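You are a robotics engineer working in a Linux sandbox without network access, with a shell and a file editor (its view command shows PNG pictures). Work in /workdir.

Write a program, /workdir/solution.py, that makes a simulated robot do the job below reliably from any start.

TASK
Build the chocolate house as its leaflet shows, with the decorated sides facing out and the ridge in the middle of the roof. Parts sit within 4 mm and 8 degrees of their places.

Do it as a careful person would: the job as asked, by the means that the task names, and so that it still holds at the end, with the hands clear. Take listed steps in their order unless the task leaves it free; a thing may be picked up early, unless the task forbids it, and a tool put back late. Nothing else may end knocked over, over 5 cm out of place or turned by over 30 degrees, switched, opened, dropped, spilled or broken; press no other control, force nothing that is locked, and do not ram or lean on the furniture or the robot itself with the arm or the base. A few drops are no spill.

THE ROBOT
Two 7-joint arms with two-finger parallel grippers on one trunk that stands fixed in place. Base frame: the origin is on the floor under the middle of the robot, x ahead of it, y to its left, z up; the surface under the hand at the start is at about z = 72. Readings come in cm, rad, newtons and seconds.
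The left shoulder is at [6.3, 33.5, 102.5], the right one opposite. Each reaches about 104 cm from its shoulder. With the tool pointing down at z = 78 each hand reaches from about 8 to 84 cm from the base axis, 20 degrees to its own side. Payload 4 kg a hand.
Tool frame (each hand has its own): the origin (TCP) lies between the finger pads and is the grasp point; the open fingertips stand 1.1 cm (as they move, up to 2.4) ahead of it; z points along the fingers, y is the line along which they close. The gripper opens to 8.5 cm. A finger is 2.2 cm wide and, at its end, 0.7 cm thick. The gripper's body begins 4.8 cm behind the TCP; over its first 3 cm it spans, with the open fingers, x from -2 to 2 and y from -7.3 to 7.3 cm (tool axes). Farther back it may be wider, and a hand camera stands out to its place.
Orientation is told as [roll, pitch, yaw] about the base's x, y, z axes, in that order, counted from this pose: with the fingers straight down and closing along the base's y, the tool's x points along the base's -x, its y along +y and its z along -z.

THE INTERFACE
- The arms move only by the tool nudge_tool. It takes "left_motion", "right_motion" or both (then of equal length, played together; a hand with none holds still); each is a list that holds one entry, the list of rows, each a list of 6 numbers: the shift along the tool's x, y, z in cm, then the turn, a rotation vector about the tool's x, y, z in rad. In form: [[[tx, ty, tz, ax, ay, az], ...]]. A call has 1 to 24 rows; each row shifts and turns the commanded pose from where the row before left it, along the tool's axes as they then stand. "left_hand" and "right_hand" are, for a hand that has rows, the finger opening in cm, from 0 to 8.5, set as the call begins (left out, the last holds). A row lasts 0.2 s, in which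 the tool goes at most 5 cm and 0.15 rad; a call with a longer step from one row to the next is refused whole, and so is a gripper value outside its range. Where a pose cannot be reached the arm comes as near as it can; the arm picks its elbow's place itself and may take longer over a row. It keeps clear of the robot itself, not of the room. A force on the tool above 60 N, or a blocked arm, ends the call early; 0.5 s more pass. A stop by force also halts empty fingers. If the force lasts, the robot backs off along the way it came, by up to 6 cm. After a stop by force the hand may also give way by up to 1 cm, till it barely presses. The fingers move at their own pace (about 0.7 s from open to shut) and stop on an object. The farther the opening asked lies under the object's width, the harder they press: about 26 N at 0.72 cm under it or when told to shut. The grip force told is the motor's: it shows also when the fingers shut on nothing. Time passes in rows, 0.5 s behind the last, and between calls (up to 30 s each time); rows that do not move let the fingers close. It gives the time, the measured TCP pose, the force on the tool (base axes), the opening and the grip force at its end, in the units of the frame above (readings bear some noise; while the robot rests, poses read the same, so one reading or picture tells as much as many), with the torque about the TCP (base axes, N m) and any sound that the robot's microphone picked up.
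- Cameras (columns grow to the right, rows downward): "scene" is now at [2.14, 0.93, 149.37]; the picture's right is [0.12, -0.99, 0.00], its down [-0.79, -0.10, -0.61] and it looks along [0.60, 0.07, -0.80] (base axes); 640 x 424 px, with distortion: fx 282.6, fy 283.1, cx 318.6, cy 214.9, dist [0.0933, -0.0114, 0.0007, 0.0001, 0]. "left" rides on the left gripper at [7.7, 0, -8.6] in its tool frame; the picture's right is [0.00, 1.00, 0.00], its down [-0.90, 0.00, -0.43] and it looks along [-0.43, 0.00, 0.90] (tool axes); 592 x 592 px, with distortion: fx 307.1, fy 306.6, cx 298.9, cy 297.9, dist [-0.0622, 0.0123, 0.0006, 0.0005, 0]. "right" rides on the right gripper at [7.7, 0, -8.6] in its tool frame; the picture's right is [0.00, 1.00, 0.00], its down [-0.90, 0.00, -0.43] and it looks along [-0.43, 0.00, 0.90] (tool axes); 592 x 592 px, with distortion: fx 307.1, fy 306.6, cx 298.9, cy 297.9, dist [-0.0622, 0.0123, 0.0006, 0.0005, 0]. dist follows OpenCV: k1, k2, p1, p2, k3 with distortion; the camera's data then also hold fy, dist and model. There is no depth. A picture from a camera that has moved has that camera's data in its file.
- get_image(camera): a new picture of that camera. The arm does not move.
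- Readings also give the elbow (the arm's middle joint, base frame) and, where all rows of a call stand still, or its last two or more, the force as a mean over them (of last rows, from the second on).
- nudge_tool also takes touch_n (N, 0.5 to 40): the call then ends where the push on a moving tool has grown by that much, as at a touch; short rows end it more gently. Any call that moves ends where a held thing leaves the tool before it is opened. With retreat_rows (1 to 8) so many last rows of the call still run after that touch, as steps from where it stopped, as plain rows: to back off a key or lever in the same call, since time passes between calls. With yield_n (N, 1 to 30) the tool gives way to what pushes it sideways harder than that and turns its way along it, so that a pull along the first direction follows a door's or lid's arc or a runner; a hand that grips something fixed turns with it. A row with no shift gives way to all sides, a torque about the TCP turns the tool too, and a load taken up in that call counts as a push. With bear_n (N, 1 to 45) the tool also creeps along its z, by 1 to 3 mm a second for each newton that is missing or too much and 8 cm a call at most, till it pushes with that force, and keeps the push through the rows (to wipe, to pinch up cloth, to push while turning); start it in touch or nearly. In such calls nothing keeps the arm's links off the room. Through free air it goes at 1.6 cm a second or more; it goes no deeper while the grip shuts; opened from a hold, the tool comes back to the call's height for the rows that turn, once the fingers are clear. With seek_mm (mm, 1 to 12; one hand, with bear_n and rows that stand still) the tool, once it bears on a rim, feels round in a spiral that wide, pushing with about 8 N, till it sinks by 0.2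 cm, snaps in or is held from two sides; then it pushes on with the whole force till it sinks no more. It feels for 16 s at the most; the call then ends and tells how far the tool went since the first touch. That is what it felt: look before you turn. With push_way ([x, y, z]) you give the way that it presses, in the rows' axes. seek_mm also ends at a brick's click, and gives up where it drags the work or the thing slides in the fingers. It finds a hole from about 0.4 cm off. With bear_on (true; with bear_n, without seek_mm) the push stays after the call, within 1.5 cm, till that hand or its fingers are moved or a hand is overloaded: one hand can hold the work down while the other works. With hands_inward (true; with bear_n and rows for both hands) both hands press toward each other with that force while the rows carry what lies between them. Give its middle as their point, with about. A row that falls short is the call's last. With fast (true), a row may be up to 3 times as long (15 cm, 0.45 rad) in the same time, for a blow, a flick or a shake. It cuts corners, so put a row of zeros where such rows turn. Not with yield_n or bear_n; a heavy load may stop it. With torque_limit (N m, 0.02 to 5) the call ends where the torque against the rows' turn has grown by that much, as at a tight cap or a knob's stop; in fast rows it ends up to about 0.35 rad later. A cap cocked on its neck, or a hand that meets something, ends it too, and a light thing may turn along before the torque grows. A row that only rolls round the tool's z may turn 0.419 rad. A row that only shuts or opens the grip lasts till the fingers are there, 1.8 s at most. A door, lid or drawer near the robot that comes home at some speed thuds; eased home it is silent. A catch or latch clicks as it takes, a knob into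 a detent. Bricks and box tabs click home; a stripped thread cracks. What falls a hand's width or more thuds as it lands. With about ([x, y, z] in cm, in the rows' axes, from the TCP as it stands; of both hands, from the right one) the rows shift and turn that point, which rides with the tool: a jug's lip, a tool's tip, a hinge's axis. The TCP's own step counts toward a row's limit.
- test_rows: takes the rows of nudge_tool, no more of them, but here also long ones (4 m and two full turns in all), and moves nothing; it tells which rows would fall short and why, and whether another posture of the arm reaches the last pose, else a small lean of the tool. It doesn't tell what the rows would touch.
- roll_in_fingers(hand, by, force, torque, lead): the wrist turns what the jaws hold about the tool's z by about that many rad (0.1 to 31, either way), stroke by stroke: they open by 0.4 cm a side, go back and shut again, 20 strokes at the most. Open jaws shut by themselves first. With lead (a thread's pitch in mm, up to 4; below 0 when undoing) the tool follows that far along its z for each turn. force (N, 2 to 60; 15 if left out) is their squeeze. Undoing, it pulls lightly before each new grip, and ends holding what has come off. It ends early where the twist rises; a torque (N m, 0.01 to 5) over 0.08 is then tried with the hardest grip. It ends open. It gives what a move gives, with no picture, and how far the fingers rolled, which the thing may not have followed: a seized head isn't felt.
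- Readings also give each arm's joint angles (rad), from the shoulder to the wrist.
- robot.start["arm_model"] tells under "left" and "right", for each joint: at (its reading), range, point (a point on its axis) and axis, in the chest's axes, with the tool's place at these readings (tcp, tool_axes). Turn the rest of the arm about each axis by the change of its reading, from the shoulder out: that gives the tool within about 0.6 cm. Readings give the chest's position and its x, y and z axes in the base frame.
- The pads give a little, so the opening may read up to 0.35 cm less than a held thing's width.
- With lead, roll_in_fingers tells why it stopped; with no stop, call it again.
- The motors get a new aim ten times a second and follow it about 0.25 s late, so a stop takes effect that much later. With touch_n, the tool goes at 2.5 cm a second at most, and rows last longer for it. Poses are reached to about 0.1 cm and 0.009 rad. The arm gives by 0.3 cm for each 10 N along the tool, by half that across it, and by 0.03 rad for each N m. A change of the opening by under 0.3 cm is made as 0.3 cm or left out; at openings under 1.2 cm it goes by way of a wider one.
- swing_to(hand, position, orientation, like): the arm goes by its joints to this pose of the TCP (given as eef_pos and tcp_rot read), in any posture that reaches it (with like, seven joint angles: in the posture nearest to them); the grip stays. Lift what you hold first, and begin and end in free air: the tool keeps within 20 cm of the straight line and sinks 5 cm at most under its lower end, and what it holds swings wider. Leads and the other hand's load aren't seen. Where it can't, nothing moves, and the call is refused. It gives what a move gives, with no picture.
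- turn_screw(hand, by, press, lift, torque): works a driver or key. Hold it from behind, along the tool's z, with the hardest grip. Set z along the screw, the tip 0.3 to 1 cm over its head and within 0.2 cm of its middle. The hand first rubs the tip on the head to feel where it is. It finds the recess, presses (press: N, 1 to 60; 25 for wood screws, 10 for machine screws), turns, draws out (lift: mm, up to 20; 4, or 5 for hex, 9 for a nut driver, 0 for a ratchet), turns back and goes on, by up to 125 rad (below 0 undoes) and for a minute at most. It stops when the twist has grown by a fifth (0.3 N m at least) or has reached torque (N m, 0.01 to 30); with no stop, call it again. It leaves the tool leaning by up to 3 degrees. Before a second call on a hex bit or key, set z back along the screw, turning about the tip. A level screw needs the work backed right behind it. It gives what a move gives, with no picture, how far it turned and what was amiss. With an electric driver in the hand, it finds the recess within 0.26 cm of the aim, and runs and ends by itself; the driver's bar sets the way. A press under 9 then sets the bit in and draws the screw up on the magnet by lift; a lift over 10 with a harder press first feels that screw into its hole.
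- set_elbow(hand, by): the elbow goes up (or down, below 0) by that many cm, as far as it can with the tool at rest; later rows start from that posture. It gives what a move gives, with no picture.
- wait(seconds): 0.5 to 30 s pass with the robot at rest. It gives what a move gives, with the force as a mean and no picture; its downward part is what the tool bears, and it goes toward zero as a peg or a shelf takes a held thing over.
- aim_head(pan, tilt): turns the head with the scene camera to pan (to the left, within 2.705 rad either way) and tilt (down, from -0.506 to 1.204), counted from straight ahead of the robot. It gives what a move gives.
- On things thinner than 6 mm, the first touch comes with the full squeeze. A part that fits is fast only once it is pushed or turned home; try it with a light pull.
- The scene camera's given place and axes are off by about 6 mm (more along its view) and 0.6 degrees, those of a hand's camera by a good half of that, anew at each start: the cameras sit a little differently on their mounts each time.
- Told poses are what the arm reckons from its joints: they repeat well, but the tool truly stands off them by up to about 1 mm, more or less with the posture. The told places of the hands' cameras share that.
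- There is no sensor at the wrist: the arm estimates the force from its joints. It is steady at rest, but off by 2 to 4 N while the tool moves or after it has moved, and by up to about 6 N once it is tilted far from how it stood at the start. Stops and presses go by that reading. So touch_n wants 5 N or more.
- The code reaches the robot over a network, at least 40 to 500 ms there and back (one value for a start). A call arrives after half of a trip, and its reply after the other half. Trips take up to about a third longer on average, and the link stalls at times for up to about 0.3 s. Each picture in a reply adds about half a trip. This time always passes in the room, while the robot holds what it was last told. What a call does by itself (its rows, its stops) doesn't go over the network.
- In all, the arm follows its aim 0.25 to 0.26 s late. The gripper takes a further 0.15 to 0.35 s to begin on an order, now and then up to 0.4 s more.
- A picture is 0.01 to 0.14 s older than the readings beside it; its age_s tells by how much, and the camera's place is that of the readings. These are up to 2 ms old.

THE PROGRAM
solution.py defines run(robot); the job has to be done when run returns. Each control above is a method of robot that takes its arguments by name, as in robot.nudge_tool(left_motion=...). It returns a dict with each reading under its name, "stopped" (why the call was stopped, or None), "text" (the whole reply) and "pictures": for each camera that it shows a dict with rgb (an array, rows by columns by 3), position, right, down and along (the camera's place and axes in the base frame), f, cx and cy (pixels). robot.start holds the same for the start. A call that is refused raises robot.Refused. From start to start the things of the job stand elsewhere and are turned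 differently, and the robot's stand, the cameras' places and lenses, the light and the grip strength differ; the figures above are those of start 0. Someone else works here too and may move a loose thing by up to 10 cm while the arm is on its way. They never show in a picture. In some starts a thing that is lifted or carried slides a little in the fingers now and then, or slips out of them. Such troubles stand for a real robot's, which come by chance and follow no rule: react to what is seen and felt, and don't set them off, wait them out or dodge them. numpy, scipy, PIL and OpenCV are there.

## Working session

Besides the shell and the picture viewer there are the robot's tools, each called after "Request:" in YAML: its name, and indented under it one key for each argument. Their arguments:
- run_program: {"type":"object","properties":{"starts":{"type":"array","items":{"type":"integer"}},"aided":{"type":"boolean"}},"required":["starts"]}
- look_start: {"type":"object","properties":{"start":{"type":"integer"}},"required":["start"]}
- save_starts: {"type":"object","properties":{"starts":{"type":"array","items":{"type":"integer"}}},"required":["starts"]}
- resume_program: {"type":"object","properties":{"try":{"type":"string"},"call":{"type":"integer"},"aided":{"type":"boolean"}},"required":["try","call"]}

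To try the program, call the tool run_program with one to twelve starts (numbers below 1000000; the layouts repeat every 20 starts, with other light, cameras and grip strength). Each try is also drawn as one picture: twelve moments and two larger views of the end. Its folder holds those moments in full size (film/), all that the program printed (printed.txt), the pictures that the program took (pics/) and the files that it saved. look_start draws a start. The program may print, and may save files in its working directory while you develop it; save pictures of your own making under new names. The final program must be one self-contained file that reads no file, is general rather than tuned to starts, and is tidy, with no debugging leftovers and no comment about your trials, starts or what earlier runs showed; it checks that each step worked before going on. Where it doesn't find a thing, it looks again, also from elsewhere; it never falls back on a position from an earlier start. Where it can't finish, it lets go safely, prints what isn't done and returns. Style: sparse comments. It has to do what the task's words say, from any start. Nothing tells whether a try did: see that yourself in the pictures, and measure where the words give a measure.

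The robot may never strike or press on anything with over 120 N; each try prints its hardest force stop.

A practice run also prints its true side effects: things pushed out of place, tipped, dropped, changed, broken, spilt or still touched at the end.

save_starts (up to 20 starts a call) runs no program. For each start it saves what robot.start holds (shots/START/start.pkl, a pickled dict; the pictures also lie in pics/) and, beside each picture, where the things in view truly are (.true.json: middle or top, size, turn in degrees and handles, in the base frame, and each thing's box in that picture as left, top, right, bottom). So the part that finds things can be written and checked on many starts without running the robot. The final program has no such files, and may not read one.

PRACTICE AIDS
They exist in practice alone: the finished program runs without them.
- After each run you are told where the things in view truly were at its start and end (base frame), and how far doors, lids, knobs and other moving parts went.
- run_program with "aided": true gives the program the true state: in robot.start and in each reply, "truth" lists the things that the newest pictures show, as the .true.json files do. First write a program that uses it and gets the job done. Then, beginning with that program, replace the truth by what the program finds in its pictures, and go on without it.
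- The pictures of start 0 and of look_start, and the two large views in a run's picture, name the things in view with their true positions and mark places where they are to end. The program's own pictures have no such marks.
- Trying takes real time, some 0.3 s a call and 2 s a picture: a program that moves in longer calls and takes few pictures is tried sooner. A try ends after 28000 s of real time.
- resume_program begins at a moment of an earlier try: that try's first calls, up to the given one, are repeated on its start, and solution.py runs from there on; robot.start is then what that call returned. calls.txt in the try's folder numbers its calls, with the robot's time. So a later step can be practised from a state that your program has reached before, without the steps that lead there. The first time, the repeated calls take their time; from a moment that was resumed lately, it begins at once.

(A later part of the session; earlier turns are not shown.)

View /workdir/v/b.png

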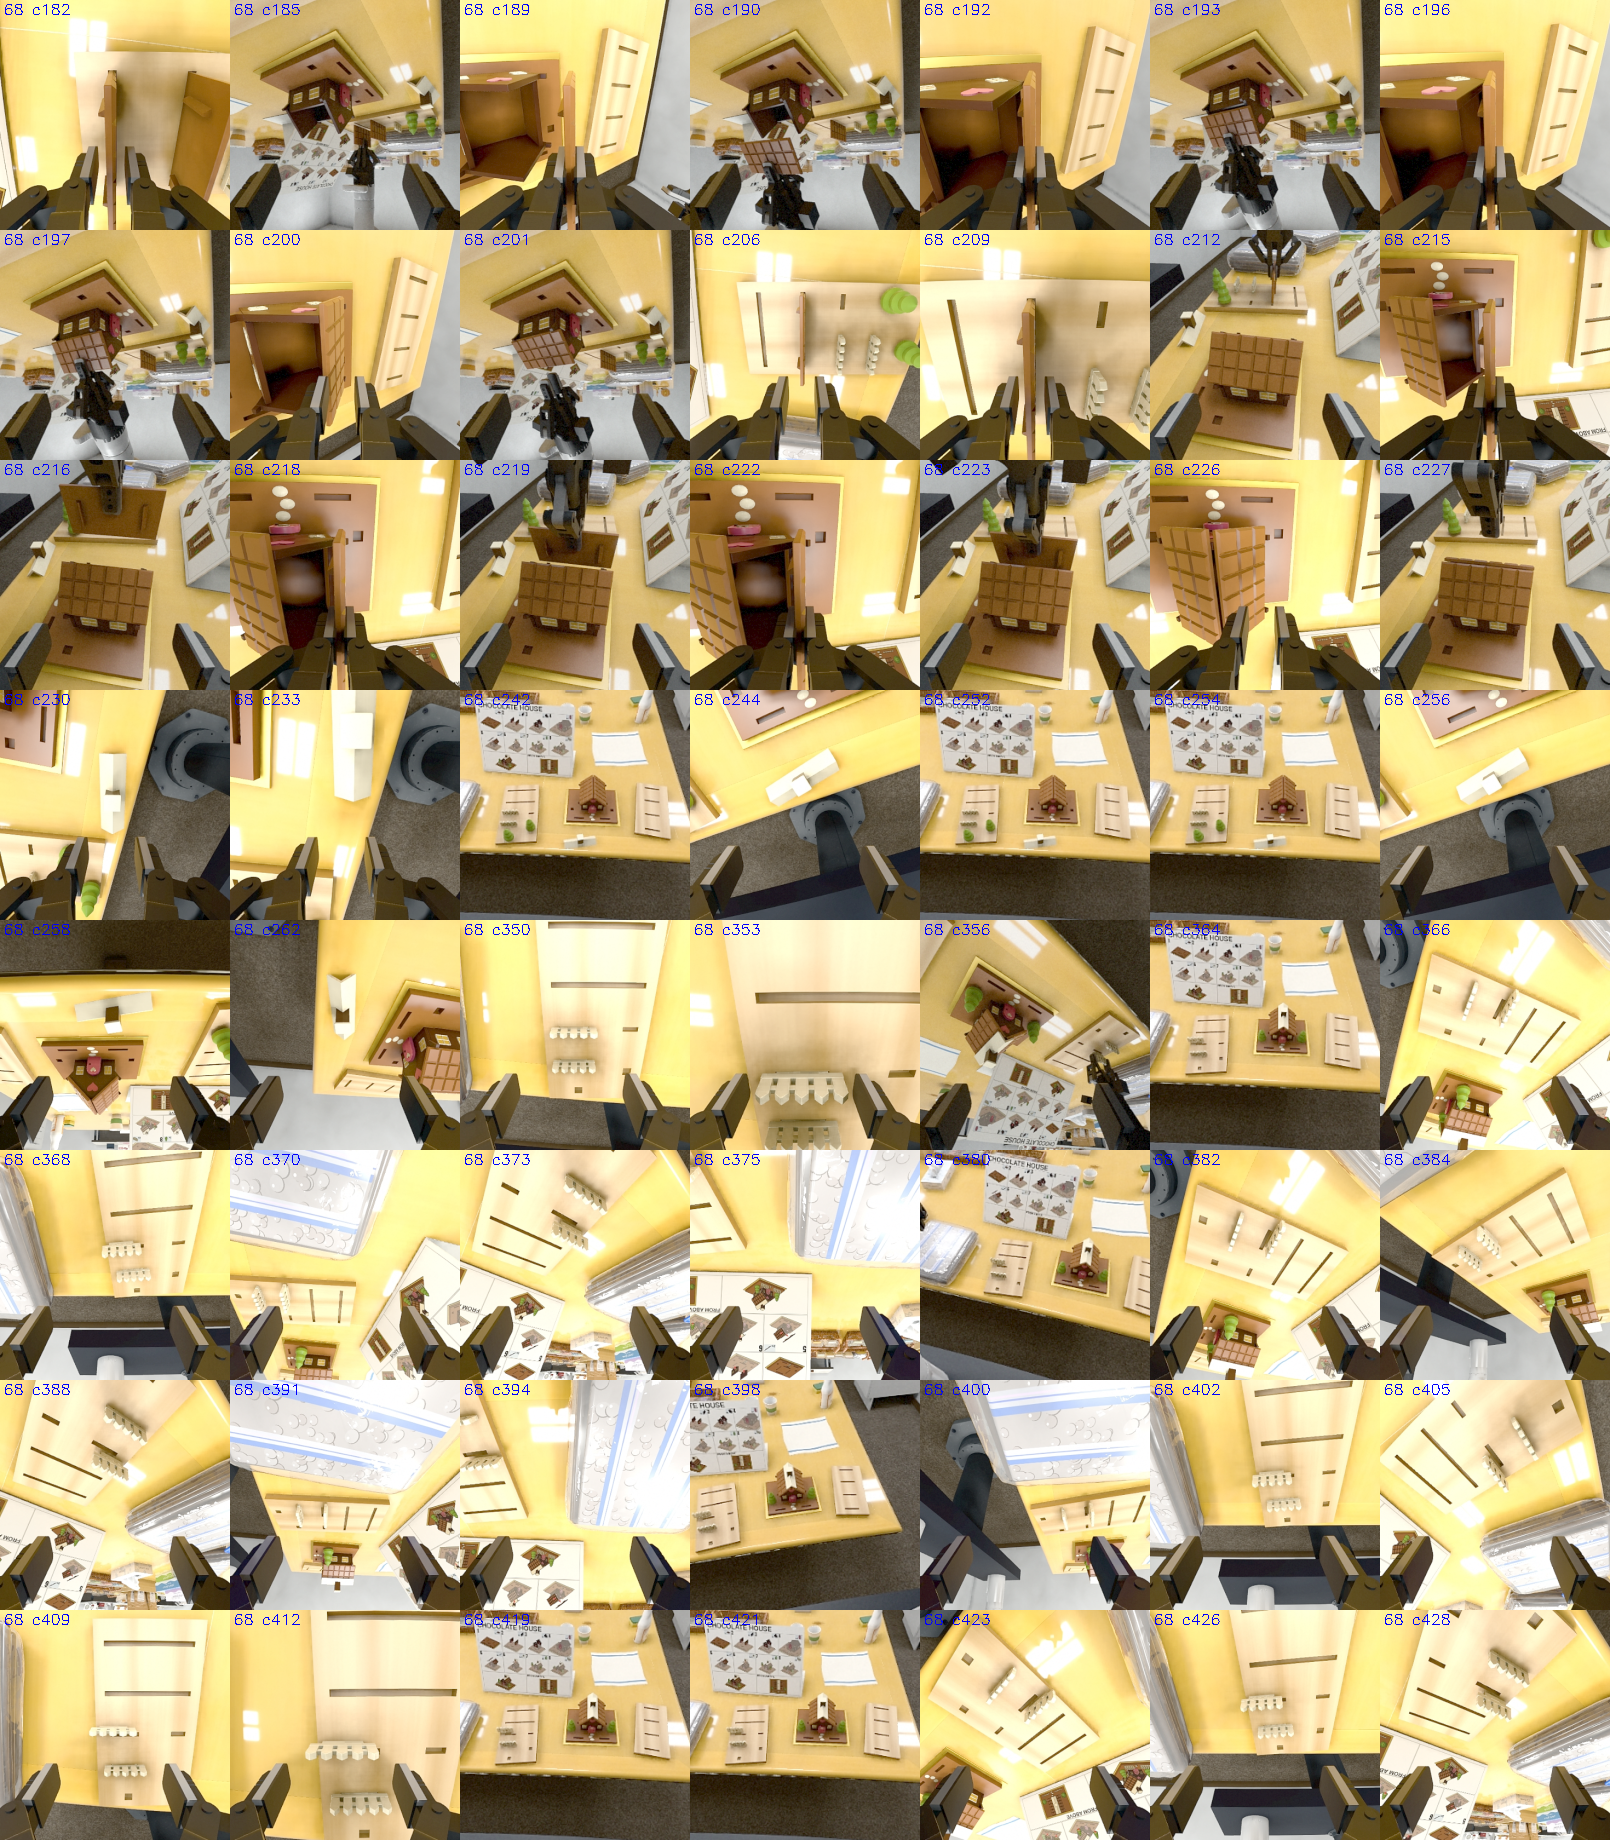

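View /workdir/v/a.png

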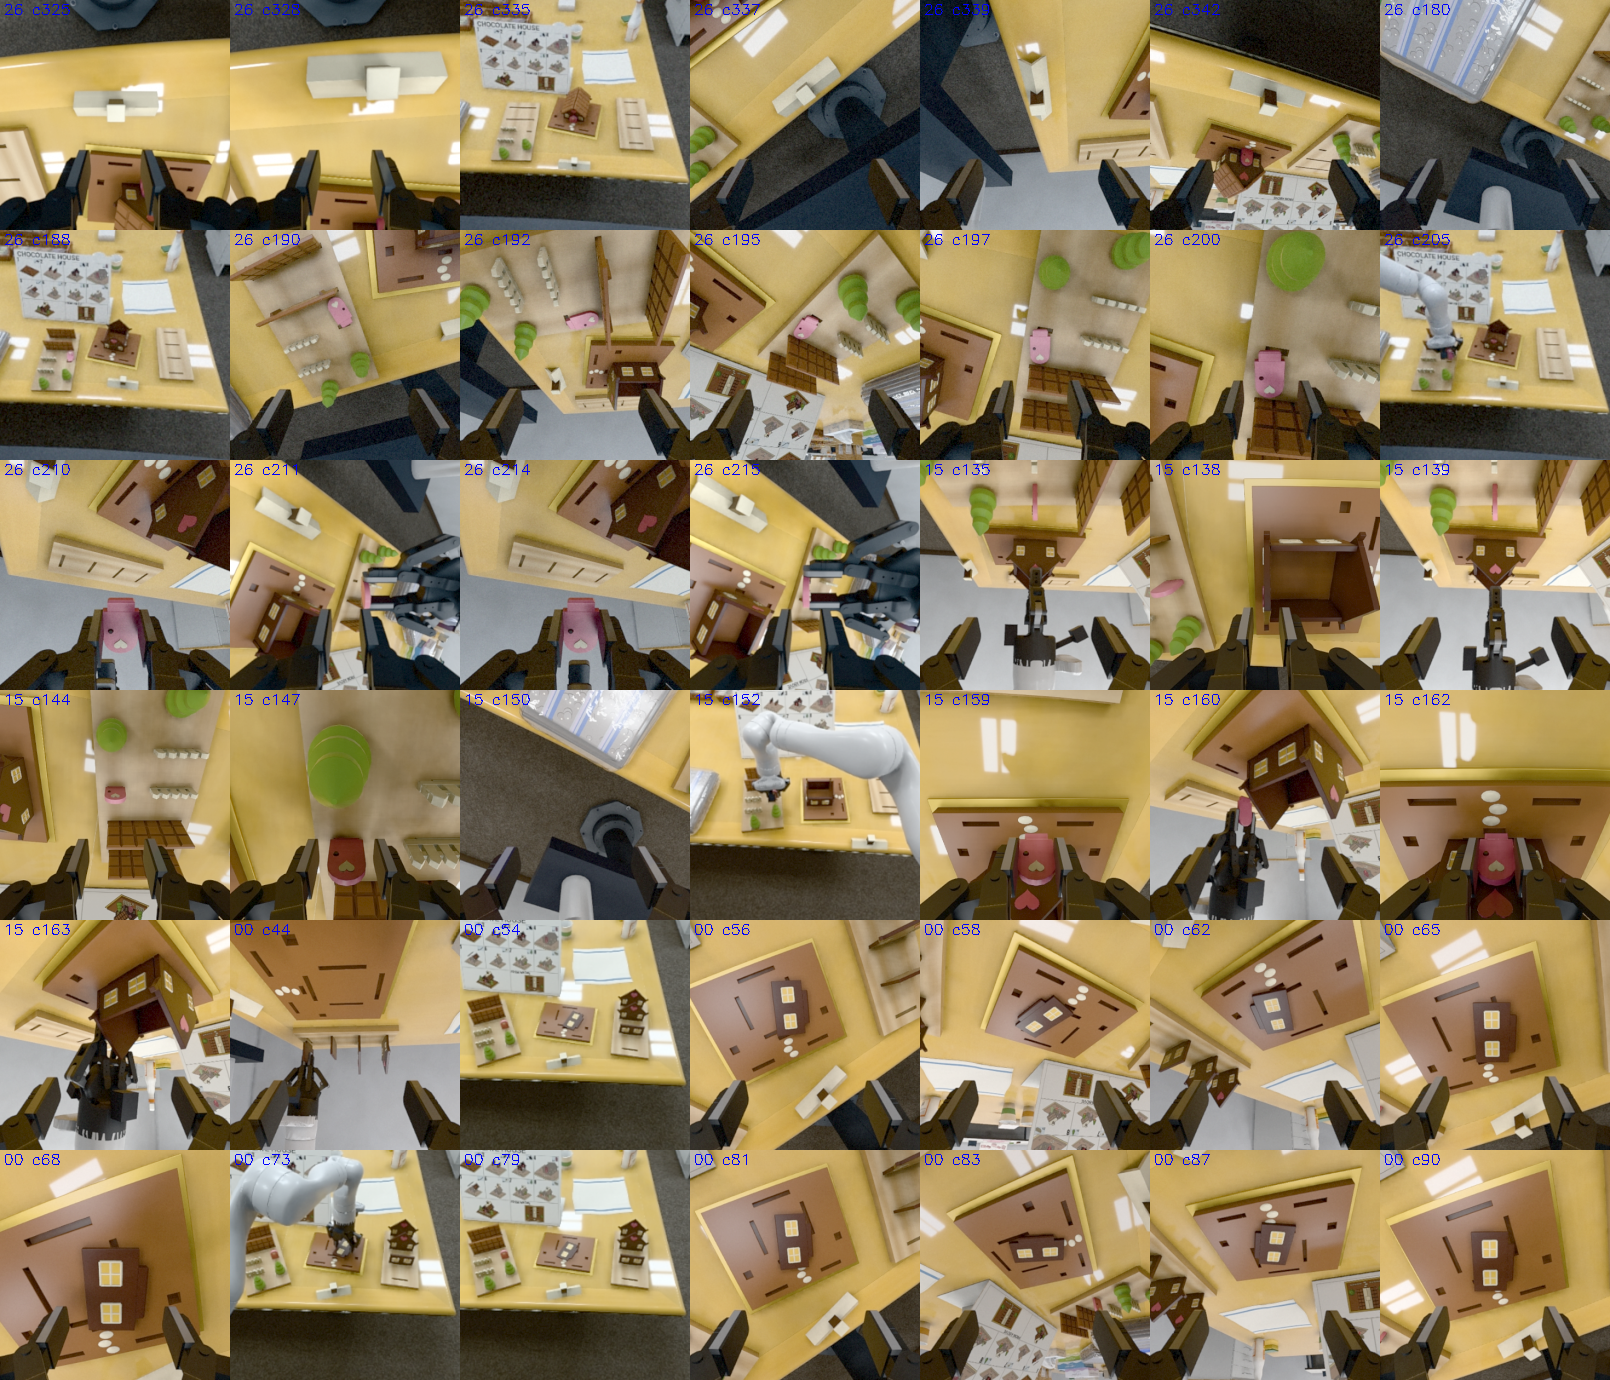

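```bash
cd /workdir && sed -n '1375,1740p' solution.py
```

```text
# ---------------------------------------------------------------- getting about

class Robot:
    """The two arms and the things that they know of."""

    def __init__(self, robot):
        self.robot = robot
        self.arms = left, right = Arm(robot, "left"), Arm(robot, "right")
        left.other, right.other = right, left
        self.things = []
        for name in ("base", "roof holder", "wall holder", "leaflet", "ridge"):
            thing = Thing(name, spot(55, 0, z=TABLE_Z), berth=1.0 * (name == "leaflet"))
            thing.lost = True
            self.things += [thing] + [Thing(part, spot(x, y), thing) for part, x, y in STOCK.get(name, [])]
        self.base, self.edge = self.things[0], None

    def room(self):
        return [t for t in self.things if not t.lost and not t.root.lost]

    def obstacles(self, arm, with_other=True):
        return [t for t in self.room() if t is not arm.held] + [arm.other.hand, *arm.other.links] * with_other

    def travel(self, arm, goal, q, opening=None):
        way = route(arm, goal, q, self.obstacles(arm), opening, self.edge)
        for mover in (arm.other, arm, arm.other):
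            if way is None and self.park(mover):
                way = route(arm, goal, q, self.obstacles(arm), opening, self.edge)
        if way is None and arm.held:
            way = route(arm, goal, q, self.obstacles(arm))
        if way is None:
            raise Trouble(f"there is no clear way for the {arm.side} arm")
        poses, joints = way
        if not near(arm.pose, poses[0], 0.5, 2) and not arm.move(poses[0], step=2.0):
            raise Trouble(f"the {arm.side} arm met something")
        if not arm.move(poses[1:], opening=opening):
            raise Trouble(f"the {arm.side} arm met something")
        if not near(arm.pose, poses[-1], 0.8, 3) or (not arm.held and abs(arm.joints - joints).max() > 0.6):
            arm.swing(poses[-1], joints)
        if not near(arm.pose, poses[-1], 0.8, 3):
            raise Trouble(f"the {arm.side} arm fell short")
        if not near(poses[-1], goal, 0.1, 1):
            self.creep(arm, goal)

    def approach(self, arm, T, q, opening=None, height=0.0):
        """Travels to free air near the pose."""
        others = self.obstacles(arm, arm.other.held is not None)
        for goal, joints in exits(arm, T, arm.solve(T, q)[0][0], others, 2.5, opening, height):
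            return self.travel(arm, goal, joints, opening)
        raise Trouble(f"the {arm.side} hand cannot get to its work")

    def creep(self, arm, poses):
        start = arm.pose
        if not arm.move(poses, step=0.5, touch_n=9):
            arm.move(between(arm.pose, start, int(apart(arm.pose, start)[0] / 2) + 1)[0], step=0.5)
            raise Trouble(f"the {arm.side} hand touched something")

    def park(self, arm):
        """Takes the arm out to its side, with a part no farther than the table goes; returns whether it moved."""
        goal, q = arm.parked, arm.PARKED
        if arm.held:
            goal = frame(arm.pose[:3, :3], (self.base.middle[0] - 8, self.base.middle[1] + 18 * arm.outward, TABLE_Z + 22))
            q = arm.solve(goal, arm.joints)[0][0]
        way = None if near(arm.pose, goal, 3, 10) else route(arm, goal, q, self.obstacles(arm), edge=self.edge)
        return way is not None and arm.move(way[0][0], step=2.0) and arm.move(way[0][1:])

    def clear_view(self):
        for arm in self.arms + self.arms[:1]:
            if not arm.held:
                self.park(arm)

    def watch(self, arm, ghost, merit, elevations, keep_off=(), aside=-99):
        """Brings the arm's camera to where it would see most of the ghost, weighing directions by their merit.
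        Its wrist stays so far to its own side. Returns whether there was such a place."""
        target = apply(ghost.pose, ghost.shape.centre * (1, 1, 0.5))
        obstacles = self.obstacles(arm) + list(keep_off)
        scene = [t for t in self.obstacles(arm.other, False) if not near(t.pose, ghost.pose, 0.1, 1)] + [*keep_off[:1], ghost]

        def worth(T, q, cost):
            way = apply(T, arm.camera[:3, 3]) - target
            return merit(unit(way)) / norm(way) / (1 + 0.15 * cost + 0.05 * norm(q - arm.joints))

        def seen(T):
            camera = copy(arm.lens)
            camera.told, camera.bodies = T @ arm.camera, [(gripper(8.5), T)]
            return 5 + len(Edges(camera, [ghost], scene).pixels)

        def free(T, q, _):
            bodies = arm.bodies(T, q, 8.5)
            return ((apply(T, -20 * Z) - target)[1] * arm.outward > aside
                    and clearance(bodies, [], 10) >= 10 and clearance(bodies, obstacles, 4) >= 4)

        views = sorted(viewpoints(arm, target, (27, 34, 41), elevations), key=lambda view: -worth(*view))
        views = [(arm.pose, arm.joints, -1)] * (arm.width > 8) + views
        best = [(seen(T) * worth(T, q, cost), T, q) for T, q, cost in islice((v for v in views if free(*v)), 60)]
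        for _, T, q in sorted(best, key=lambda b: -b[0])[:6]:
            if T is not arm.pose and route(arm, T, q, self.obstacles(arm), 8.5):
                self.travel(arm, T, q, 8.5)
            if near(arm.pose, T, 1, 4):
                return True
        return False


# ---------------------------------------------------------------- finding and measuring

def level(node):
    """Puts a board's model flat on the table."""
    T = node.local
    node.local = spot(T[0, 3], T[1, 3], np.degrees(np.arctan2(T[1, 0], T[0, 0])),
                      TABLE_Z - (node.shape.low[2] if node.shape else 0))


def enough(thing):
    """The share of a thing's edges that has to show; those of the pale leaflet are faint."""
    return 0.45 if thing.name == "leaflet" else 0.6


class Surveyor(Robot):
    """Keeps the models of the things where the things are."""

    def __init__(self, robot):
        super().__init__(robot)
        self.head = Thing("mount", np.eye(4))
        self.seen, self.outset = set(), None

    def overview(self, pan=0.05):
        self.robot.aim_head(pan=pan, tilt=0.92)
        return Picture(self.robot.get_image(camera="scene")["pictures"]["scene"], self.head, self.arms[0].both())

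    def locate(self, thing, pictures, reach):
        """Searches the pictures for a thing within reach of where it was, and puts its model at the likeliest pose.
        Returns the share of its edges that show there."""
        group = [t for t in self.things if t.rides_on(thing) and (t is thing or not t.lost)]
        scene = [t for t in self.room() if t not in group]
        boards = [t for t in scene if t.name in ("base", *STOCK)]
        part, was = thing.name in PINCHES, thing.pose
        dropped = part and thing in self.seen
        step = 1.2 if part else 2.5
        places = thing.middle[:2] + list(product(np.arange(-(reach // step), reach // step + 1) * step, repeat=2))
        places = np.c_[places, np.full(len(places), TABLE_Z)]
        for board in boards * dropped:
            places[(abs(apply(inv(board.pose), places)) < board.shape.high)[:, :2].all(1), 2] = board.pose[2, 3]
        moves = np.tile(np.eye(4), (len(places), 1, 1))
        moves[:, :3, 3] = places
        yaws = range(-165, 0, 15) if thing.name == "leaflet" else range(0, 360, 15)
        groups = [moves @ turn("z", yaw) @ T for T in postures(thing.shape, dropped) for yaw in yaws]
        sway = spread((0.6, 0.6, 0.5), (9, 9, 6)) if dropped else spread((step / 2, step / 2, 0), (0, 0, 6))
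        views, bodies = [Colours(p, scene) for p in pictures], [(t.shape, inv(was) @ t.pose) for t in group]
        rests = [was, *niches(thing, self.base, scene)] if dropped else []
        if dropped and self.outset:
            views[0].discount(self.outset)

        def doubles(T):
            """Whether the pose only covers a like part that is known to be there."""
            return any(norm([np.cross(unit(t.middle - view.eye), apply(T, t.shape.centre) - t.middle) for view in views]) < 0.9
                       for t in scene if t.name == thing.name)

        def judge(T):
            self.place(thing, T)
            free = {thing: spread(0.4, 5)} if dropped else {thing.root: spread((0.5, 0.5, 0), (0, 0, 2))}
            edges = share(fit(pictures, group, scene + group, free, list(free)))
            lifted = raised(thing.pose, 0.5 + TAB * (thing.pose[2, 2] > 0.9))
            if dropped and len(pictures) > 1 and clearance([(thing.shape, lifted)], boards, 0.1) <= 0:
                edges /= 2
            score = rating(views, bodies, thing.pose) * edges ** 2
            return (score, edges, thing.pose) if score > 0 and not doubles(thing.pose) else (0, 0, was)

        found = [f for f in scan(views, bodies, groups + [T[None] for T in rests], sway) if not doubles(f[1])]
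        likely = [T for score, T in found[:6] if score > max(0 if dropped else 8, 0.6 * found[0][0])]
        likely += [T for T in rests if near(raised(T, (was - T)[2, 3]), was, 3, 30)]
        best = max([(0, 0, was)] + [judge(T) for T in likely], key=first)
        if dropped and best[0]:
            best = max([best] + [judge(best[2] @ flipped(thing.name, axis)) for axis in "xyz"], key=first)
        self.place(thing, best[2])
        return best[1]

    def place(self, thing, pose):
        if thing.name in PINCHES:
            thing.set_down(pose)
        else:
            thing.local = pose

    def find(self, thing):
        """Looks for a lost thing with the head, then with a hand from one side after another.
        A part that has fallen must show in three pictures of a hand; one not seen yet is first sought near the base."""
        fallen = thing.name in PINCHES and thing in self.seen
        was, searches = raised(thing.pose, fallen * min(0, TABLE_Z + 4 - thing.middle[2])), [(0.05, 48)]
        if thing in self.seen:
            searches = [(0.05, 22), (0.25, 8)]
        elif thing.name in PINCHES:
            was, searches = spot(*self.base.middle[:2], z=TABLE_Z), [(0.05, 28)]
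        for pan, reach in searches + [(-0.15, 48)]:
            self.clear_view()
            self.place(thing, was)
            edges, pictures = self.locate(thing, [self.overview(pan)], reach), []
            for looks_left in range(5, -1, -1):
                if edges > enough(thing) and len(pictures) >= 3 * fallen:
                    thing.lost = False
                    self.seen.update(t for t in self.things if t.rides_on(thing))
                    return self.settle(thing, pictures, was) if fallen else None
                if edges < 0.4:
                    self.place(thing, was)
                if looks_left:
                    pictures = pictures[-2:] + self.look_at(thing, pictures)
                    edges = self.locate(thing, pictures, 5 if edges > 0.5 else 16 if fallen else 28) if pictures else 0
        self.place(thing, was)
        raise Stuck(f"the {thing.name} is not to be found")

    def look_at(self, thing, earlier):
        """A picture of the thing by the nearer free hand, from another side than the earlier ones."""
        def merit(direction):
            fresh = min([norm(direction - unit(p.pose[:3, 3] - thing.middle)) for p in earlier] + [0.8])
            return fresh ** 2 * (1.5 - (thing.name == "tree") * direction @ thing.pose[:3, 2])

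        for arm in sorted(self.arms, key=lambda arm: abs(arm.points[1, 1] - thing.middle[1])):
            if not arm.held and self.watch(arm, Thing(thing.name, thing.pose), merit, (45, 60, 75)):
                return [arm.picture()]
        return []

    def settle(self, part, pictures, was):
        """Refines the pose of a fallen part, a tree's by the corners of its trunk, and rests it on what is under it.
        A slab's ends look alike; they are taken to have changed their way least."""
        if part.name == "roof slab":
            if not grooves_in_front(pictures, part, self.room()):
                part.set_down(part.pose @ flipped(part.name, "z"))
            if part.pose[:3, 0] @ was[:3, 0] < 0:
                part.set_down(part.pose @ flipped(part.name, "y"))
        start, best = part.pose, (-1, None)
        for spin in range(0, 90, 9) if part.name == "tree" else [0]:
            part.set_down(start @ turn("z", spin))
            hits = fit(pictures, [part], self.room(), {part: spread(0.2, 3)})[part][0]
            best = max(best, (hits, part.pose), key=first)
        others = [t for t in self.room() if t is not part]
        clear = [height for height in np.arange(-0.3, 0.35, 0.04)
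                 if clearance([(part.shape, raised(best[1], height + 0.04))], others, 0.1) > 0.02]
        part.set_down(raised(best[1], clear[0] if clear and clear[0] > -0.3 else 0))

    def measure(self, pictures, board, reach, depth=0.12):
        """Fits the board with all on it, as the first picture's arm reckons; raises Trouble if it has moved."""
        things = [t for t in self.room() if t.rides_on(board)]
        level(board)
        free = {board: spread((reach, reach, depth), (0.25, 0.25, 4 * reach))}
        free.update((p.slack, spread(0.2, 0.35)) for p in pictures[1:])
        start, was, fits = [node.local for node in free], board.local, []
        for searching in (False, True):
            for picture, node, local in zip(pictures, free, start):
                node.local = local
                if searching:
                    fit([picture], things, self.room(), {node: free[node]}, [node], (5, 3))
            found = fit(pictures, things, self.room(), free)
            fits.append((share(found) - 0.01 * searching, [node.local for node in free]))
        edges, locals_ = max(fits, key=first)
        for node, local in zip(free, locals_):
            node.local = local
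        if edges < 0.68 and board.shape:
            fitted, board.local = board.local, was
            again = self.locate(board, pictures, 13)
            if again < edges + 0.1:
                board.local = fitted
            edges = max(edges, again)
        if edges < 0.5:
            board.local, (board if board.shape else things[0]).lost = was, True
            raise Trouble(f"the {things[0].name} is not where it was")
        if not near(board.local, was, 2.2, 8):
            raise Trouble(f"the {things[0].name} has moved")

    def review(self, picture=None):
        """Checks with the head whether anything stands elsewhere now."""
        if not picture:
            self.clear_view()
            picture = self.overview()
        for root in {t.root: None for t in self.room() if t.root.name != "hand"}:
            things, was = [t for t in self.room() if t.rides_on(root)], root.local
            found = fit([picture], things, self.room(), {root: spread((0.7, 0.7, 0), (0, 0, 2))}, [root])
            if share(found) < enough(root) - 0.05:
                root.local = was
                (root if root.shape else things[0]).lost = sum(total for _, total in found.values()) > 40

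    def calibrate(self, arm):
        """Finds how the hand's camera sits on its mount, from pictures of the base with the wrist rolled."""
        centre = self.base.pose[:3, 3]
        ahead = unit(unit((centre - arm.points[1]) * (1, 1, 0)) * 0.4 - Z)
        across = unit(np.cross(ahead, Z))
        T = frame(np.array([np.cross(across, ahead), across, ahead]).T, centre - 19 * ahead)
        T = min((T, T @ turn("z", 180)), key=lambda T: abs(arm.solve(T)[0][0, 6]))
        pictures, seen_from = [], []
        for roll in (-75, 0, 75):
            goal = T @ turn("z", roll)
            self.travel(arm, goal, arm.solve(goal)[0][0], 8.5)
            pictures.append(arm.picture())
            if len(pictures) == 1:
                self.locate(self.base, pictures, 6)
            self.measure(pictures[-1:], self.base, 0.6, 0.7)
            seen_from.append(inv(self.base.pose) @ pictures[-1].pose)
        spreads = np.r_[spread((0.4, 0.4, 0.6), 0.5), spread((2, 2, 0.06), (0.3, 0.3, 5))]
        level(self.base)

        def errors(x):
            mount, base = twist(x[:6] * spreads[:6]), self.base.pose @ twist(x[6:] * spreads[6:])
            return np.concatenate([x] + [untwist(inv(p.told @ mount) @ base @ S) / spread(0.04, 0.1)
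                                         for p, S in zip(pictures, seen_from)])

        result = least_squares(errors, np.zeros(12))
        if abs(result.fun).max() > 7:
            raise Trouble(f"the pictures of the {arm.side} hand disagree")
        arm.mount.local = twist(result.x[:6] * spreads[:6])
        self.base.local = self.base.local @ twist(result.x[6:] * spreads[6:])
        arm.calibrated = True
        self.park(arm)

    def calibrate_head(self):
        """Corrects the head camera's pose by the base, which the hands have measured, and the other things with it."""
        picture = self.overview()
        before = picture.pose
        if share(fit([picture], [self.base], self.room(), {self.head: spread(0.6, 0.7)}, [self.head])) < 0.6:
            self.head.local = np.eye(4)
        correction = picture.pose @ inv(before)
        for root in {t.root for t in self.room()} - {self.base}:
            root.local = correction @ root.local
            level(root)
        self.review(picture)
        self.outset = Colours(picture, self.room())
        self.edge = self.outset.front_edge(self.base.middle)

    def check_hold(self, arm, pictures):
        """Measures how the part lies in the fingers; returns whether it has slid. It can hang askew once the pads
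        hold only a plate's rim, or a narrower place than they took. The pads centre the ridge better than its ends show."""
        pads, name = arm.held.parent, arm.held.name
        was = pads.local

        def unsteady():
            if arm.grip.width > 1:
                return arm.width < arm.grip.width - 0.4
            P = apply(arm.load[1], arm.held.shape.points)
            return P[abs(P[:, 0]) < 1.1, 2].min(initial=9) > fingertip(arm.grip.width) - 1.1

        def attempt(askew):
            aside, tilt = (0.15, 3) if askew else {"ridge": (0, 0.05), "tree": (0.03, 0.7)}.get(name, (0.05, 0.05))
            close, *wide = (spread((by, aside, by), (tilt, degrees, 0.05 if name == "tree" else tilt))
                            for by, degrees in ((0.07, 0.8), (0.3, 2), (0.7, 7), (0.5, 25)))
            pads.local = was
            return refit(pictures, arm.held, pads, self.room(), close, wide), pads.local

        fits = [(0.35, was), attempt(unsteady())]
        if fits[1][0] < 0.55 and arm.grip.width < 1:
            agrees, local = attempt(True)
            fits.append((agrees * unsteady() - 0.1, local))
        pads.local = max(fits, key=first)[1]
        return not near(was, pads.local, 0.3, 3)


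# ---------------------------------------------------------------- building

def sits(part, pose, rest):
    """Whether the part at that pose is as near to rest as the task asks. A tree's spin doesn't show."""
    if pose is None:
        return False
    distance, degrees = apart(pose @ shift(*part.shape.centre), rest @ shift(*part.shape.centre))
    if part.name == "tree":
        degrees = np.degrees(norm(pose[:3, 2] - rest[:3, 2]))
    return distance < (0.28 if part.name == "ridge" else 0.4) and degrees < 6


class Builder(Surveyor):
    # Offsets (along, across) at which a part is offered to its slot.
    OFFERS = [(0, 0), (0, 0), (0.16, 0), (-0.16, 0), (0, 0.14), (0, -0.14), *product((0.16, -0.16), repeat=2), (0.3, 0), (-0.3, 0)]
```

```bash
cd /workdir && sed -n '1740,2094p' solution.py
```

```text
    OFFERS = [(0, 0), (0, 0), (0.16, 0), (-0.16, 0), (0, 0.14), (0, -0.14), *product((0.16, -0.16), repeat=2), (0.3, 0), (-0.3, 0)]
    # A tree can spin unseen in the fingers by whole flats of its rim; these steps try each, the nearest first.
    SPINS = (18, -36, 54, -72, 36)

    def __init__(self, robot):
        super().__init__(robot)
        self.built, self.spins = {}, None

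    def take(self, plan):
        arm, part, grip = plan.arm, plan.part, plan.grip
        giver = arm.other if plan.meeting else None

        def tool():
            return part.pose @ turn("x", plan.lean) @ grip.pose

        def look(reach):
            pictures = [giver.picture(), arm.picture()] if giver else [arm.picture()]
            if giver:
                self.check_hold(giver, pictures)
            else:
                self.measure(pictures, part.root, reach)
            return pictures

        def close_in(poses):
            try:
                self.creep(arm, poses)
            except Trouble:
                part.lost |= not giver
                raise

        if giver:
            self.travel(giver, *plan.meeting)
        elif (part.middle - arm.other.pose[:3, 3])[1] * arm.outward < 12:
            self.park(arm.other)
        part.tried += [tool()[:3, 2]] * part.loose
        opening = min(8.5, round(grip.opening + 0.25 * abs(plan.lean), 1))
        self.approach(arm, tool() @ grip.away, plan.pick_q, opening, 0 if giver else 8)
        if plan.seat and not giver:
            self.post_watcher(plan)
        aside = self.leaning(part, grip, look(0.6))
        if aside:
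            arm.set_fingers(min(8.5, round(opening + 2.2 * aside, 1)))
        arm.move(between(arm.pose, tool() @ grip.away, 2)[0], step=2.0)
        close_in([tool() @ grip.away] + [tool()] * (not part.loose and not giver))
        if part.loose or giver:
            look(0.35)
            close_in([tool() @ grip.away, tool()])
        elif not aside:
            look(0.25)
        if not near(arm.pose, tool(), 1.0, 5):
            raise Trouble(f"the {part.name} has moved")
        if not near(arm.pose, tool(), 0.2, 1.2):
            arm.move(tool(), step=0.5)
        arm.shut()
        if abs(arm.width - grip.width) > 0.35 and not (giver and giver.width < EMPTY < arm.width):
            self.release(arm, grip)
            part.lost = not giver
            raise Trouble(f"the fingers missed the {part.name}")
        up = Z if part.loose else part.pose[:3, 2] - np.radians(plan.lean) * part.pose[:3, 1]
        part.local = part.local @ turn("x", plan.lean)
        if giver:
            giver.let_go()
        self.clasp(arm, part, grip)
        if giver:
            self.release(giver, giver.grip)
        else:
            arm.move(shift(*1.5 * up) @ arm.pose, step=0.6)

    def leaning(self, part, grip, pictures):
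        """How far a part in a holder leans toward a finger, if that matters. Closing fingers set it upright."""
        seen = self.seen_at(part, pictures) if part.root.name in STOCK else None
        aside = 0.0 if seen is None else abs((inv(part.pose @ grip.pose) @ seen @ grip.pose)[1, 3])
        return float(aside) if aside > 0.3 else 0.0

    def clasp(self, arm, part, grip):
        """The part rides with the hand from now on, squared by the pads."""
        pads = Thing("pads", shift(z=fingertip(grip.width) - 1.2), arm.hand)
        ideal = inv(grip.pose)
        off = untwist(inv(pads.pose) @ part.pose @ inv(ideal) @ pads.local) * (1, 0, 1, 0, 1, 0)
        part.parent, part.local = pads, twist(off) @ inv(pads.local) @ ideal
        arm.held, arm.grip, part.tried, part.pushed = part, grip, [], np.zeros(3)
        self.spins = cycle(self.SPINS)

    def release(self, arm, grip):
        if arm.held:
            arm.let_go()
        arm.set_fingers(grip.opening)
        arm.move(arm.pose @ grip.away, step=0.6)

    def post_watcher(self, plan):
        """Brings the other hand's camera to where it will see the part over its seat."""
        arm = plan.arm
        end = plan.seat.hover @ (inv(arm.load[1]) if arm.held else plan.grip.pose)
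        poses, joints = sweep(arm, arm.pose, arm.joints, raised(end, 6), plan.put_q)
        keep_off = [ghost for T, q in [(end, plan.put_q), *zip(poses[::-5], joints[::-5])]
                    for ghost in ghosts(arm.bodies(T, q, plan.grip.opening))]
        plan.watched = self.watch(arm.other, Thing(plan.part.name, plan.seat.hover),
                                  lambda direction: 0.1 + min(0.7, abs(direction @ end[:3, 1])), (25, 36, 47), keep_off, 14)
        if not plan.watched:
            self.park(arm.other)

    def put(self, plan):
        arm, part, seat = plan.arm, plan.part, plan.seat

        def tool(pose):
            return pose @ inv(part.pose) @ arm.pose

        def look(reach):
            pictures = [arm.picture(), arm.other.picture() if plan.watched else self.overview()]
            self.measure(pictures, seat.board, reach)
            return pictures

        def check_grip(reach):
            if self.check_hold(arm, look(reach)) and Plan(arm, part, [seat], self.room()).cost == np.inf:
                raise Trouble(f"the {part.name} has slid in the fingers")

        def home():
            sunk = apply(part.pose, part.shape.centre)[2] - apply(seat.pose, part.shape.centre)[2] < 0.35
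            return sunk and (part.name == "tree" or near(part.pose, seat.pose, 0.6, 4.5))

        def lower(offset):
            arm.move(tool(raised(seat.pose, 0.0 if seat.slotted else 0.08) @ offset), step=0.2, touch_n=6)
            return home()

        def insert(offset):
            """A part that meets the slot's rim can give way in the fingers unfelt; that must still show once it is lifted."""
            above, hold = arm.pose, part.parent.local
            if not lower(offset):
                return False
            self.check_hold(arm, look(0.25))
            if home():
                return True
            arm.move(above, step=0.5)
            part.parent.local = hold
            return not self.check_hold(arm, look(0.25)) and lower(offset)

        def offer(offset):
            for _ in range(3):
                check_grip(0.25)
                close = near(part.pose, seat.hover @ offset, 0.3, 1.5)
                arm.move(tool(seat.hover @ offset), step=0.5)
                if close:
                    break
            above, inside = arm.pose, False
            try:
                inside = insert(offset)
            finally:
                if not inside:
                    arm.move(above, step=0.5)
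            return inside

        post = arm.other.pose
        if plan.watched:
            self.measure([arm.other.picture()], seat.board, 0.3)
        self.approach(arm, tool(seat.entry), plan.put_q, height=2.5)
        if not plan.watched or not near(arm.other.pose, post, 1, 4):
            self.post_watcher(plan)
        check_grip(0.6)
        self.creep(arm, [tool(seat.entry), tool(seat.hover)])
        if not any(offer(spot(*offset)) for offset in self.OFFERS):
            if part.name == "tree":
                part.local = part.local @ turn("z", next(self.spins))
            raise Trouble(f"the {part.name} does not go in")
        self.release(arm, arm.grip)
        self.lodge(part, seat)
        self.check_seated([part], look(0.25))

    def seen_at(self, part, pictures):
        """Where the pictures show the part; None if not near where it should be. Nothing holds the ridge lengthwise."""
        local = part.local
        if part.name == "ridge":
            fit(pictures, [part], self.room(), {part: spread((0.06, 0.25, 0.06), 1)}, [part])
        agrees = refit(pictures, part, part, self.room(), spread(0.06, 1), [spread(0.25, 3), spread(0.5, 8)])
        pose, part.local = part.pose, local
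        return pose if agrees > 0.35 else None

    def check_seated(self, parts, pictures):
        """Counts a part as lost if it seems out of place in the pictures, and then in new ones that are aimed at it."""
        for part in [part for part in parts if not sits(part, self.seen_at(part, pictures), part.pose)]:
            pose = self.seen_at(part, self.close_look(part) or pictures)
            if not sits(part, pose, part.pose):
                self.built = {place: t for place, t in self.built.items() if t is not part}
                part.set_down(part.pose if pose is None else pose)
                part.lost = True
        for part in parts:
            if part.lost:
                raise Trouble(f"the {part.name} does not sit right")

    def close_look(self, thing):
        self.clear_view()
        pictures = self.look_at(thing, [])
        pictures += self.look_at(thing, pictures)
        if pictures:
            self.measure(pictures, thing.root, 0.6)
        return pictures

    def make_room(self, part):
        """Pushes a fallen part, or what is in the way, aside; the part has to be looked for anew then."""
        push = best_push(self.arms, part, self.room(), self.outset)
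        try:
            if push:
                self.shove(push)
        finally:
            part.lost = True

    def shove(self, push):
        arm, thing = push.arm, push.thing
        self.park(arm.other)
        self.approach(arm, thing.pose @ push.path[0], push.q, 0.0, 5)
        if thing.loose:
            self.measure([arm.picture()], thing.root, 0.4)
        above, start, *_, end, _ = thing.pose @ push.path
        self.creep(arm, [above, start])
        arm.move(end, step=0.3, touch_n=10)
        self.place(thing, shift(*(arm.pose - end)[:2, 3]) @ push.result)
        thing.pushed = unit(push.step)
        for board in push.boards:
            board.leeway -= norm(push.step)
        back = shift(*-0.5 * thing.pushed) @ arm.pose
        arm.move([back, back @ shift(z=-3)], step=0.5)
        self.review()

    def adopt(self, part):
        """A part that has been found anew may sit in its place in the house, or in a holder's slot."""
        choices = [seat for place in self.open_places() if PLACES[place][0] == part.name for seat in seats(self.base, place)]
        for seat in choices + spare_seats(part, self.room()):
            if part.loose and sits(part, part.pose, seat.board.pose @ seat.rest):
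                self.lodge(part, seat)

    def lodge(self, part, seat):
        part.parent, part.local = seat.board, seat.rest
        if seat.place is not None:
            self.built[seat.place] = part

    def best_plan(self, arms, part, choices):
        return min((Plan(arm, part, choices, self.room()) for arm in arms), key=lambda plan: plan.cost)

    def plan_for(self, arms, part, choices):
        """The best plan to get the part to one of the seats, if need be by way of a holder's slot."""
        plan = self.best_plan(arms, part, choices)
        if plan.cost < 8:
            return plan
        others = [t for t in self.room() if t is not part]
        stages = spare_seats(part, self.room())
        for seat in stages:
            seat.cost += min(Plan(arm, Thing(part.name, seat.rest, seat.board), choices, others).cost for arm in self.arms)
        return self.best_plan(arms, part, choices + [seat for seat in stages if seat.cost < np.inf])

    def retrieval(self, parts, choices):
        """The plan for one of the like parts that lies loose, or else for one that stands in its way."""
        for part in (t for t in parts if t.loose):
            plan = self.plan_for(self.arms, part, choices)
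            if plan.cost >= 25:
                plan = self.best_plan(self.arms, part, [])
            if plan.cost < np.inf:
                return plan
        free = [seat for seat in choices if gap(part.shape, [seat.pose, seat.entry], part.shape, part.pose, 1) >= 1]
        twins = [self.best_plan(self.arms, t, free) for t in parts if free and not t.loose and beside(part, t)]
        return min([plan, *twins], key=lambda plan: plan.cost)

    def choose(self, places):
        """The plan for the next part of a step. A part that is held or has fallen goes first; one that is held
        out of turn goes back into a holder."""
        parts = [t for t in self.room() if t.name == PLACES[places[0]][0] and t not in self.built.values()]
        choices = [seat for place in places for seat in seats(self.base, place)]
        for arm in self.arms:
            if arm.held:
                choices = [seat for place in places for seat in seats(self.base, place, (0, -3.5, 3.5))]
                if arm.held not in parts:
                    choices = spare_seats(arm.held, self.room())
                plan = self.plan_for([arm], arm.held, choices)
                return plan if plan.cost < 25 else self.plan_for([arm.other], arm.held, choices)
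        if any(part.loose for part in parts):
            return self.retrieval(parts, choices)
        plans = {(i, k): self.best_plan(self.arms, part, seats(self.base, place))
                 for i, part in enumerate(parts) for k, place in enumerate(places)}

        def total(key):
            rest = plans.get((1 - key[0], 1 - key[1]))
            return plans[key].cost + (0.9 * min(rest.cost, 50) if rest else 0)

        plan = plans[min(plans, key=total)]
        return plan if plan.cost < np.inf else min((self.plan_for(self.arms, t, choices) for t in parts), key=lambda p: p.cost)

    def open_places(self):
        return [place for place in range(len(PLACES)) if place not in self.built]

    def advance(self):
        """Does the next thing that is needed; returns whether the house is finished."""
        for thing in sorted(self.things, key=lambda t: -t.middle[2] if t.name in PINCHES else -np.inf):
            if thing.lost:
                self.find(thing)
                self.adopt(thing)
        if not all(arm.calibrated for arm in self.arms):
            for arm in self.arms:
                if not arm.calibrated:
                    self.calibrate(arm)
            self.calibrate_head()
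        places = self.open_places()
        if not places:
            self.inspect()
            return True
        plan = self.choose([place for place in places if PLACES[place][0] == PLACES[places[0]][0]])
        if plan.cost == np.inf:
            if plan.part.loose:
                self.make_room(plan.part)
            raise Trouble(f"there is no grip for the {plan.part.name}")
        if not plan.arm.held:
            self.take(plan)
        if plan.seat:
            self.put(plan)
        return False

    def inspect(self):
        pictures = self.close_look(self.base)
        if pictures:
            self.check_seated(list(self.built.values()), pictures)

    def build(self):
        tries, trouble = Counter(), None
        while True:
            stage = len(self.built)
            tries[stage] += 1
            if tries[stage] > 16:
                raise Stuck(trouble or "no try brought it further")
            try:
                if trouble and tries[stage] % 3 == 0:
                    self.review()
                if trouble and tries[stage] % 5 == 0 and not any(thing.lost for thing in self.things):
                    self.inspect()
                if self.advance():
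                    return
            except Trouble as cause:
                trouble = cause

    def stand_down(self):
        """Lowers what a hand still holds till it rests, lets it go, and takes the hands away."""
        for arm in self.arms:
            with suppress(Trouble):
                if arm.held:
                    height = apply(arm.held.pose, arm.held.shape.corners)[:, 2].min() - TABLE_Z
                    arm.move(raised(arm.pose, -height), step=0.4, touch_n=6)
                    self.release(arm, arm.grip)
        self.clear_view()


def run(robot):
    builder = Builder(robot)
    try:
        builder.build()
    except (Stuck, robot.Refused) as cause:
        missing = [PLACES[place][0] for place in builder.open_places()]
        print(f"Not finished: {cause}. Not in place: {', '.join(missing) or 'none that is known'}.")
    finally:
        builder.stand_down()
```

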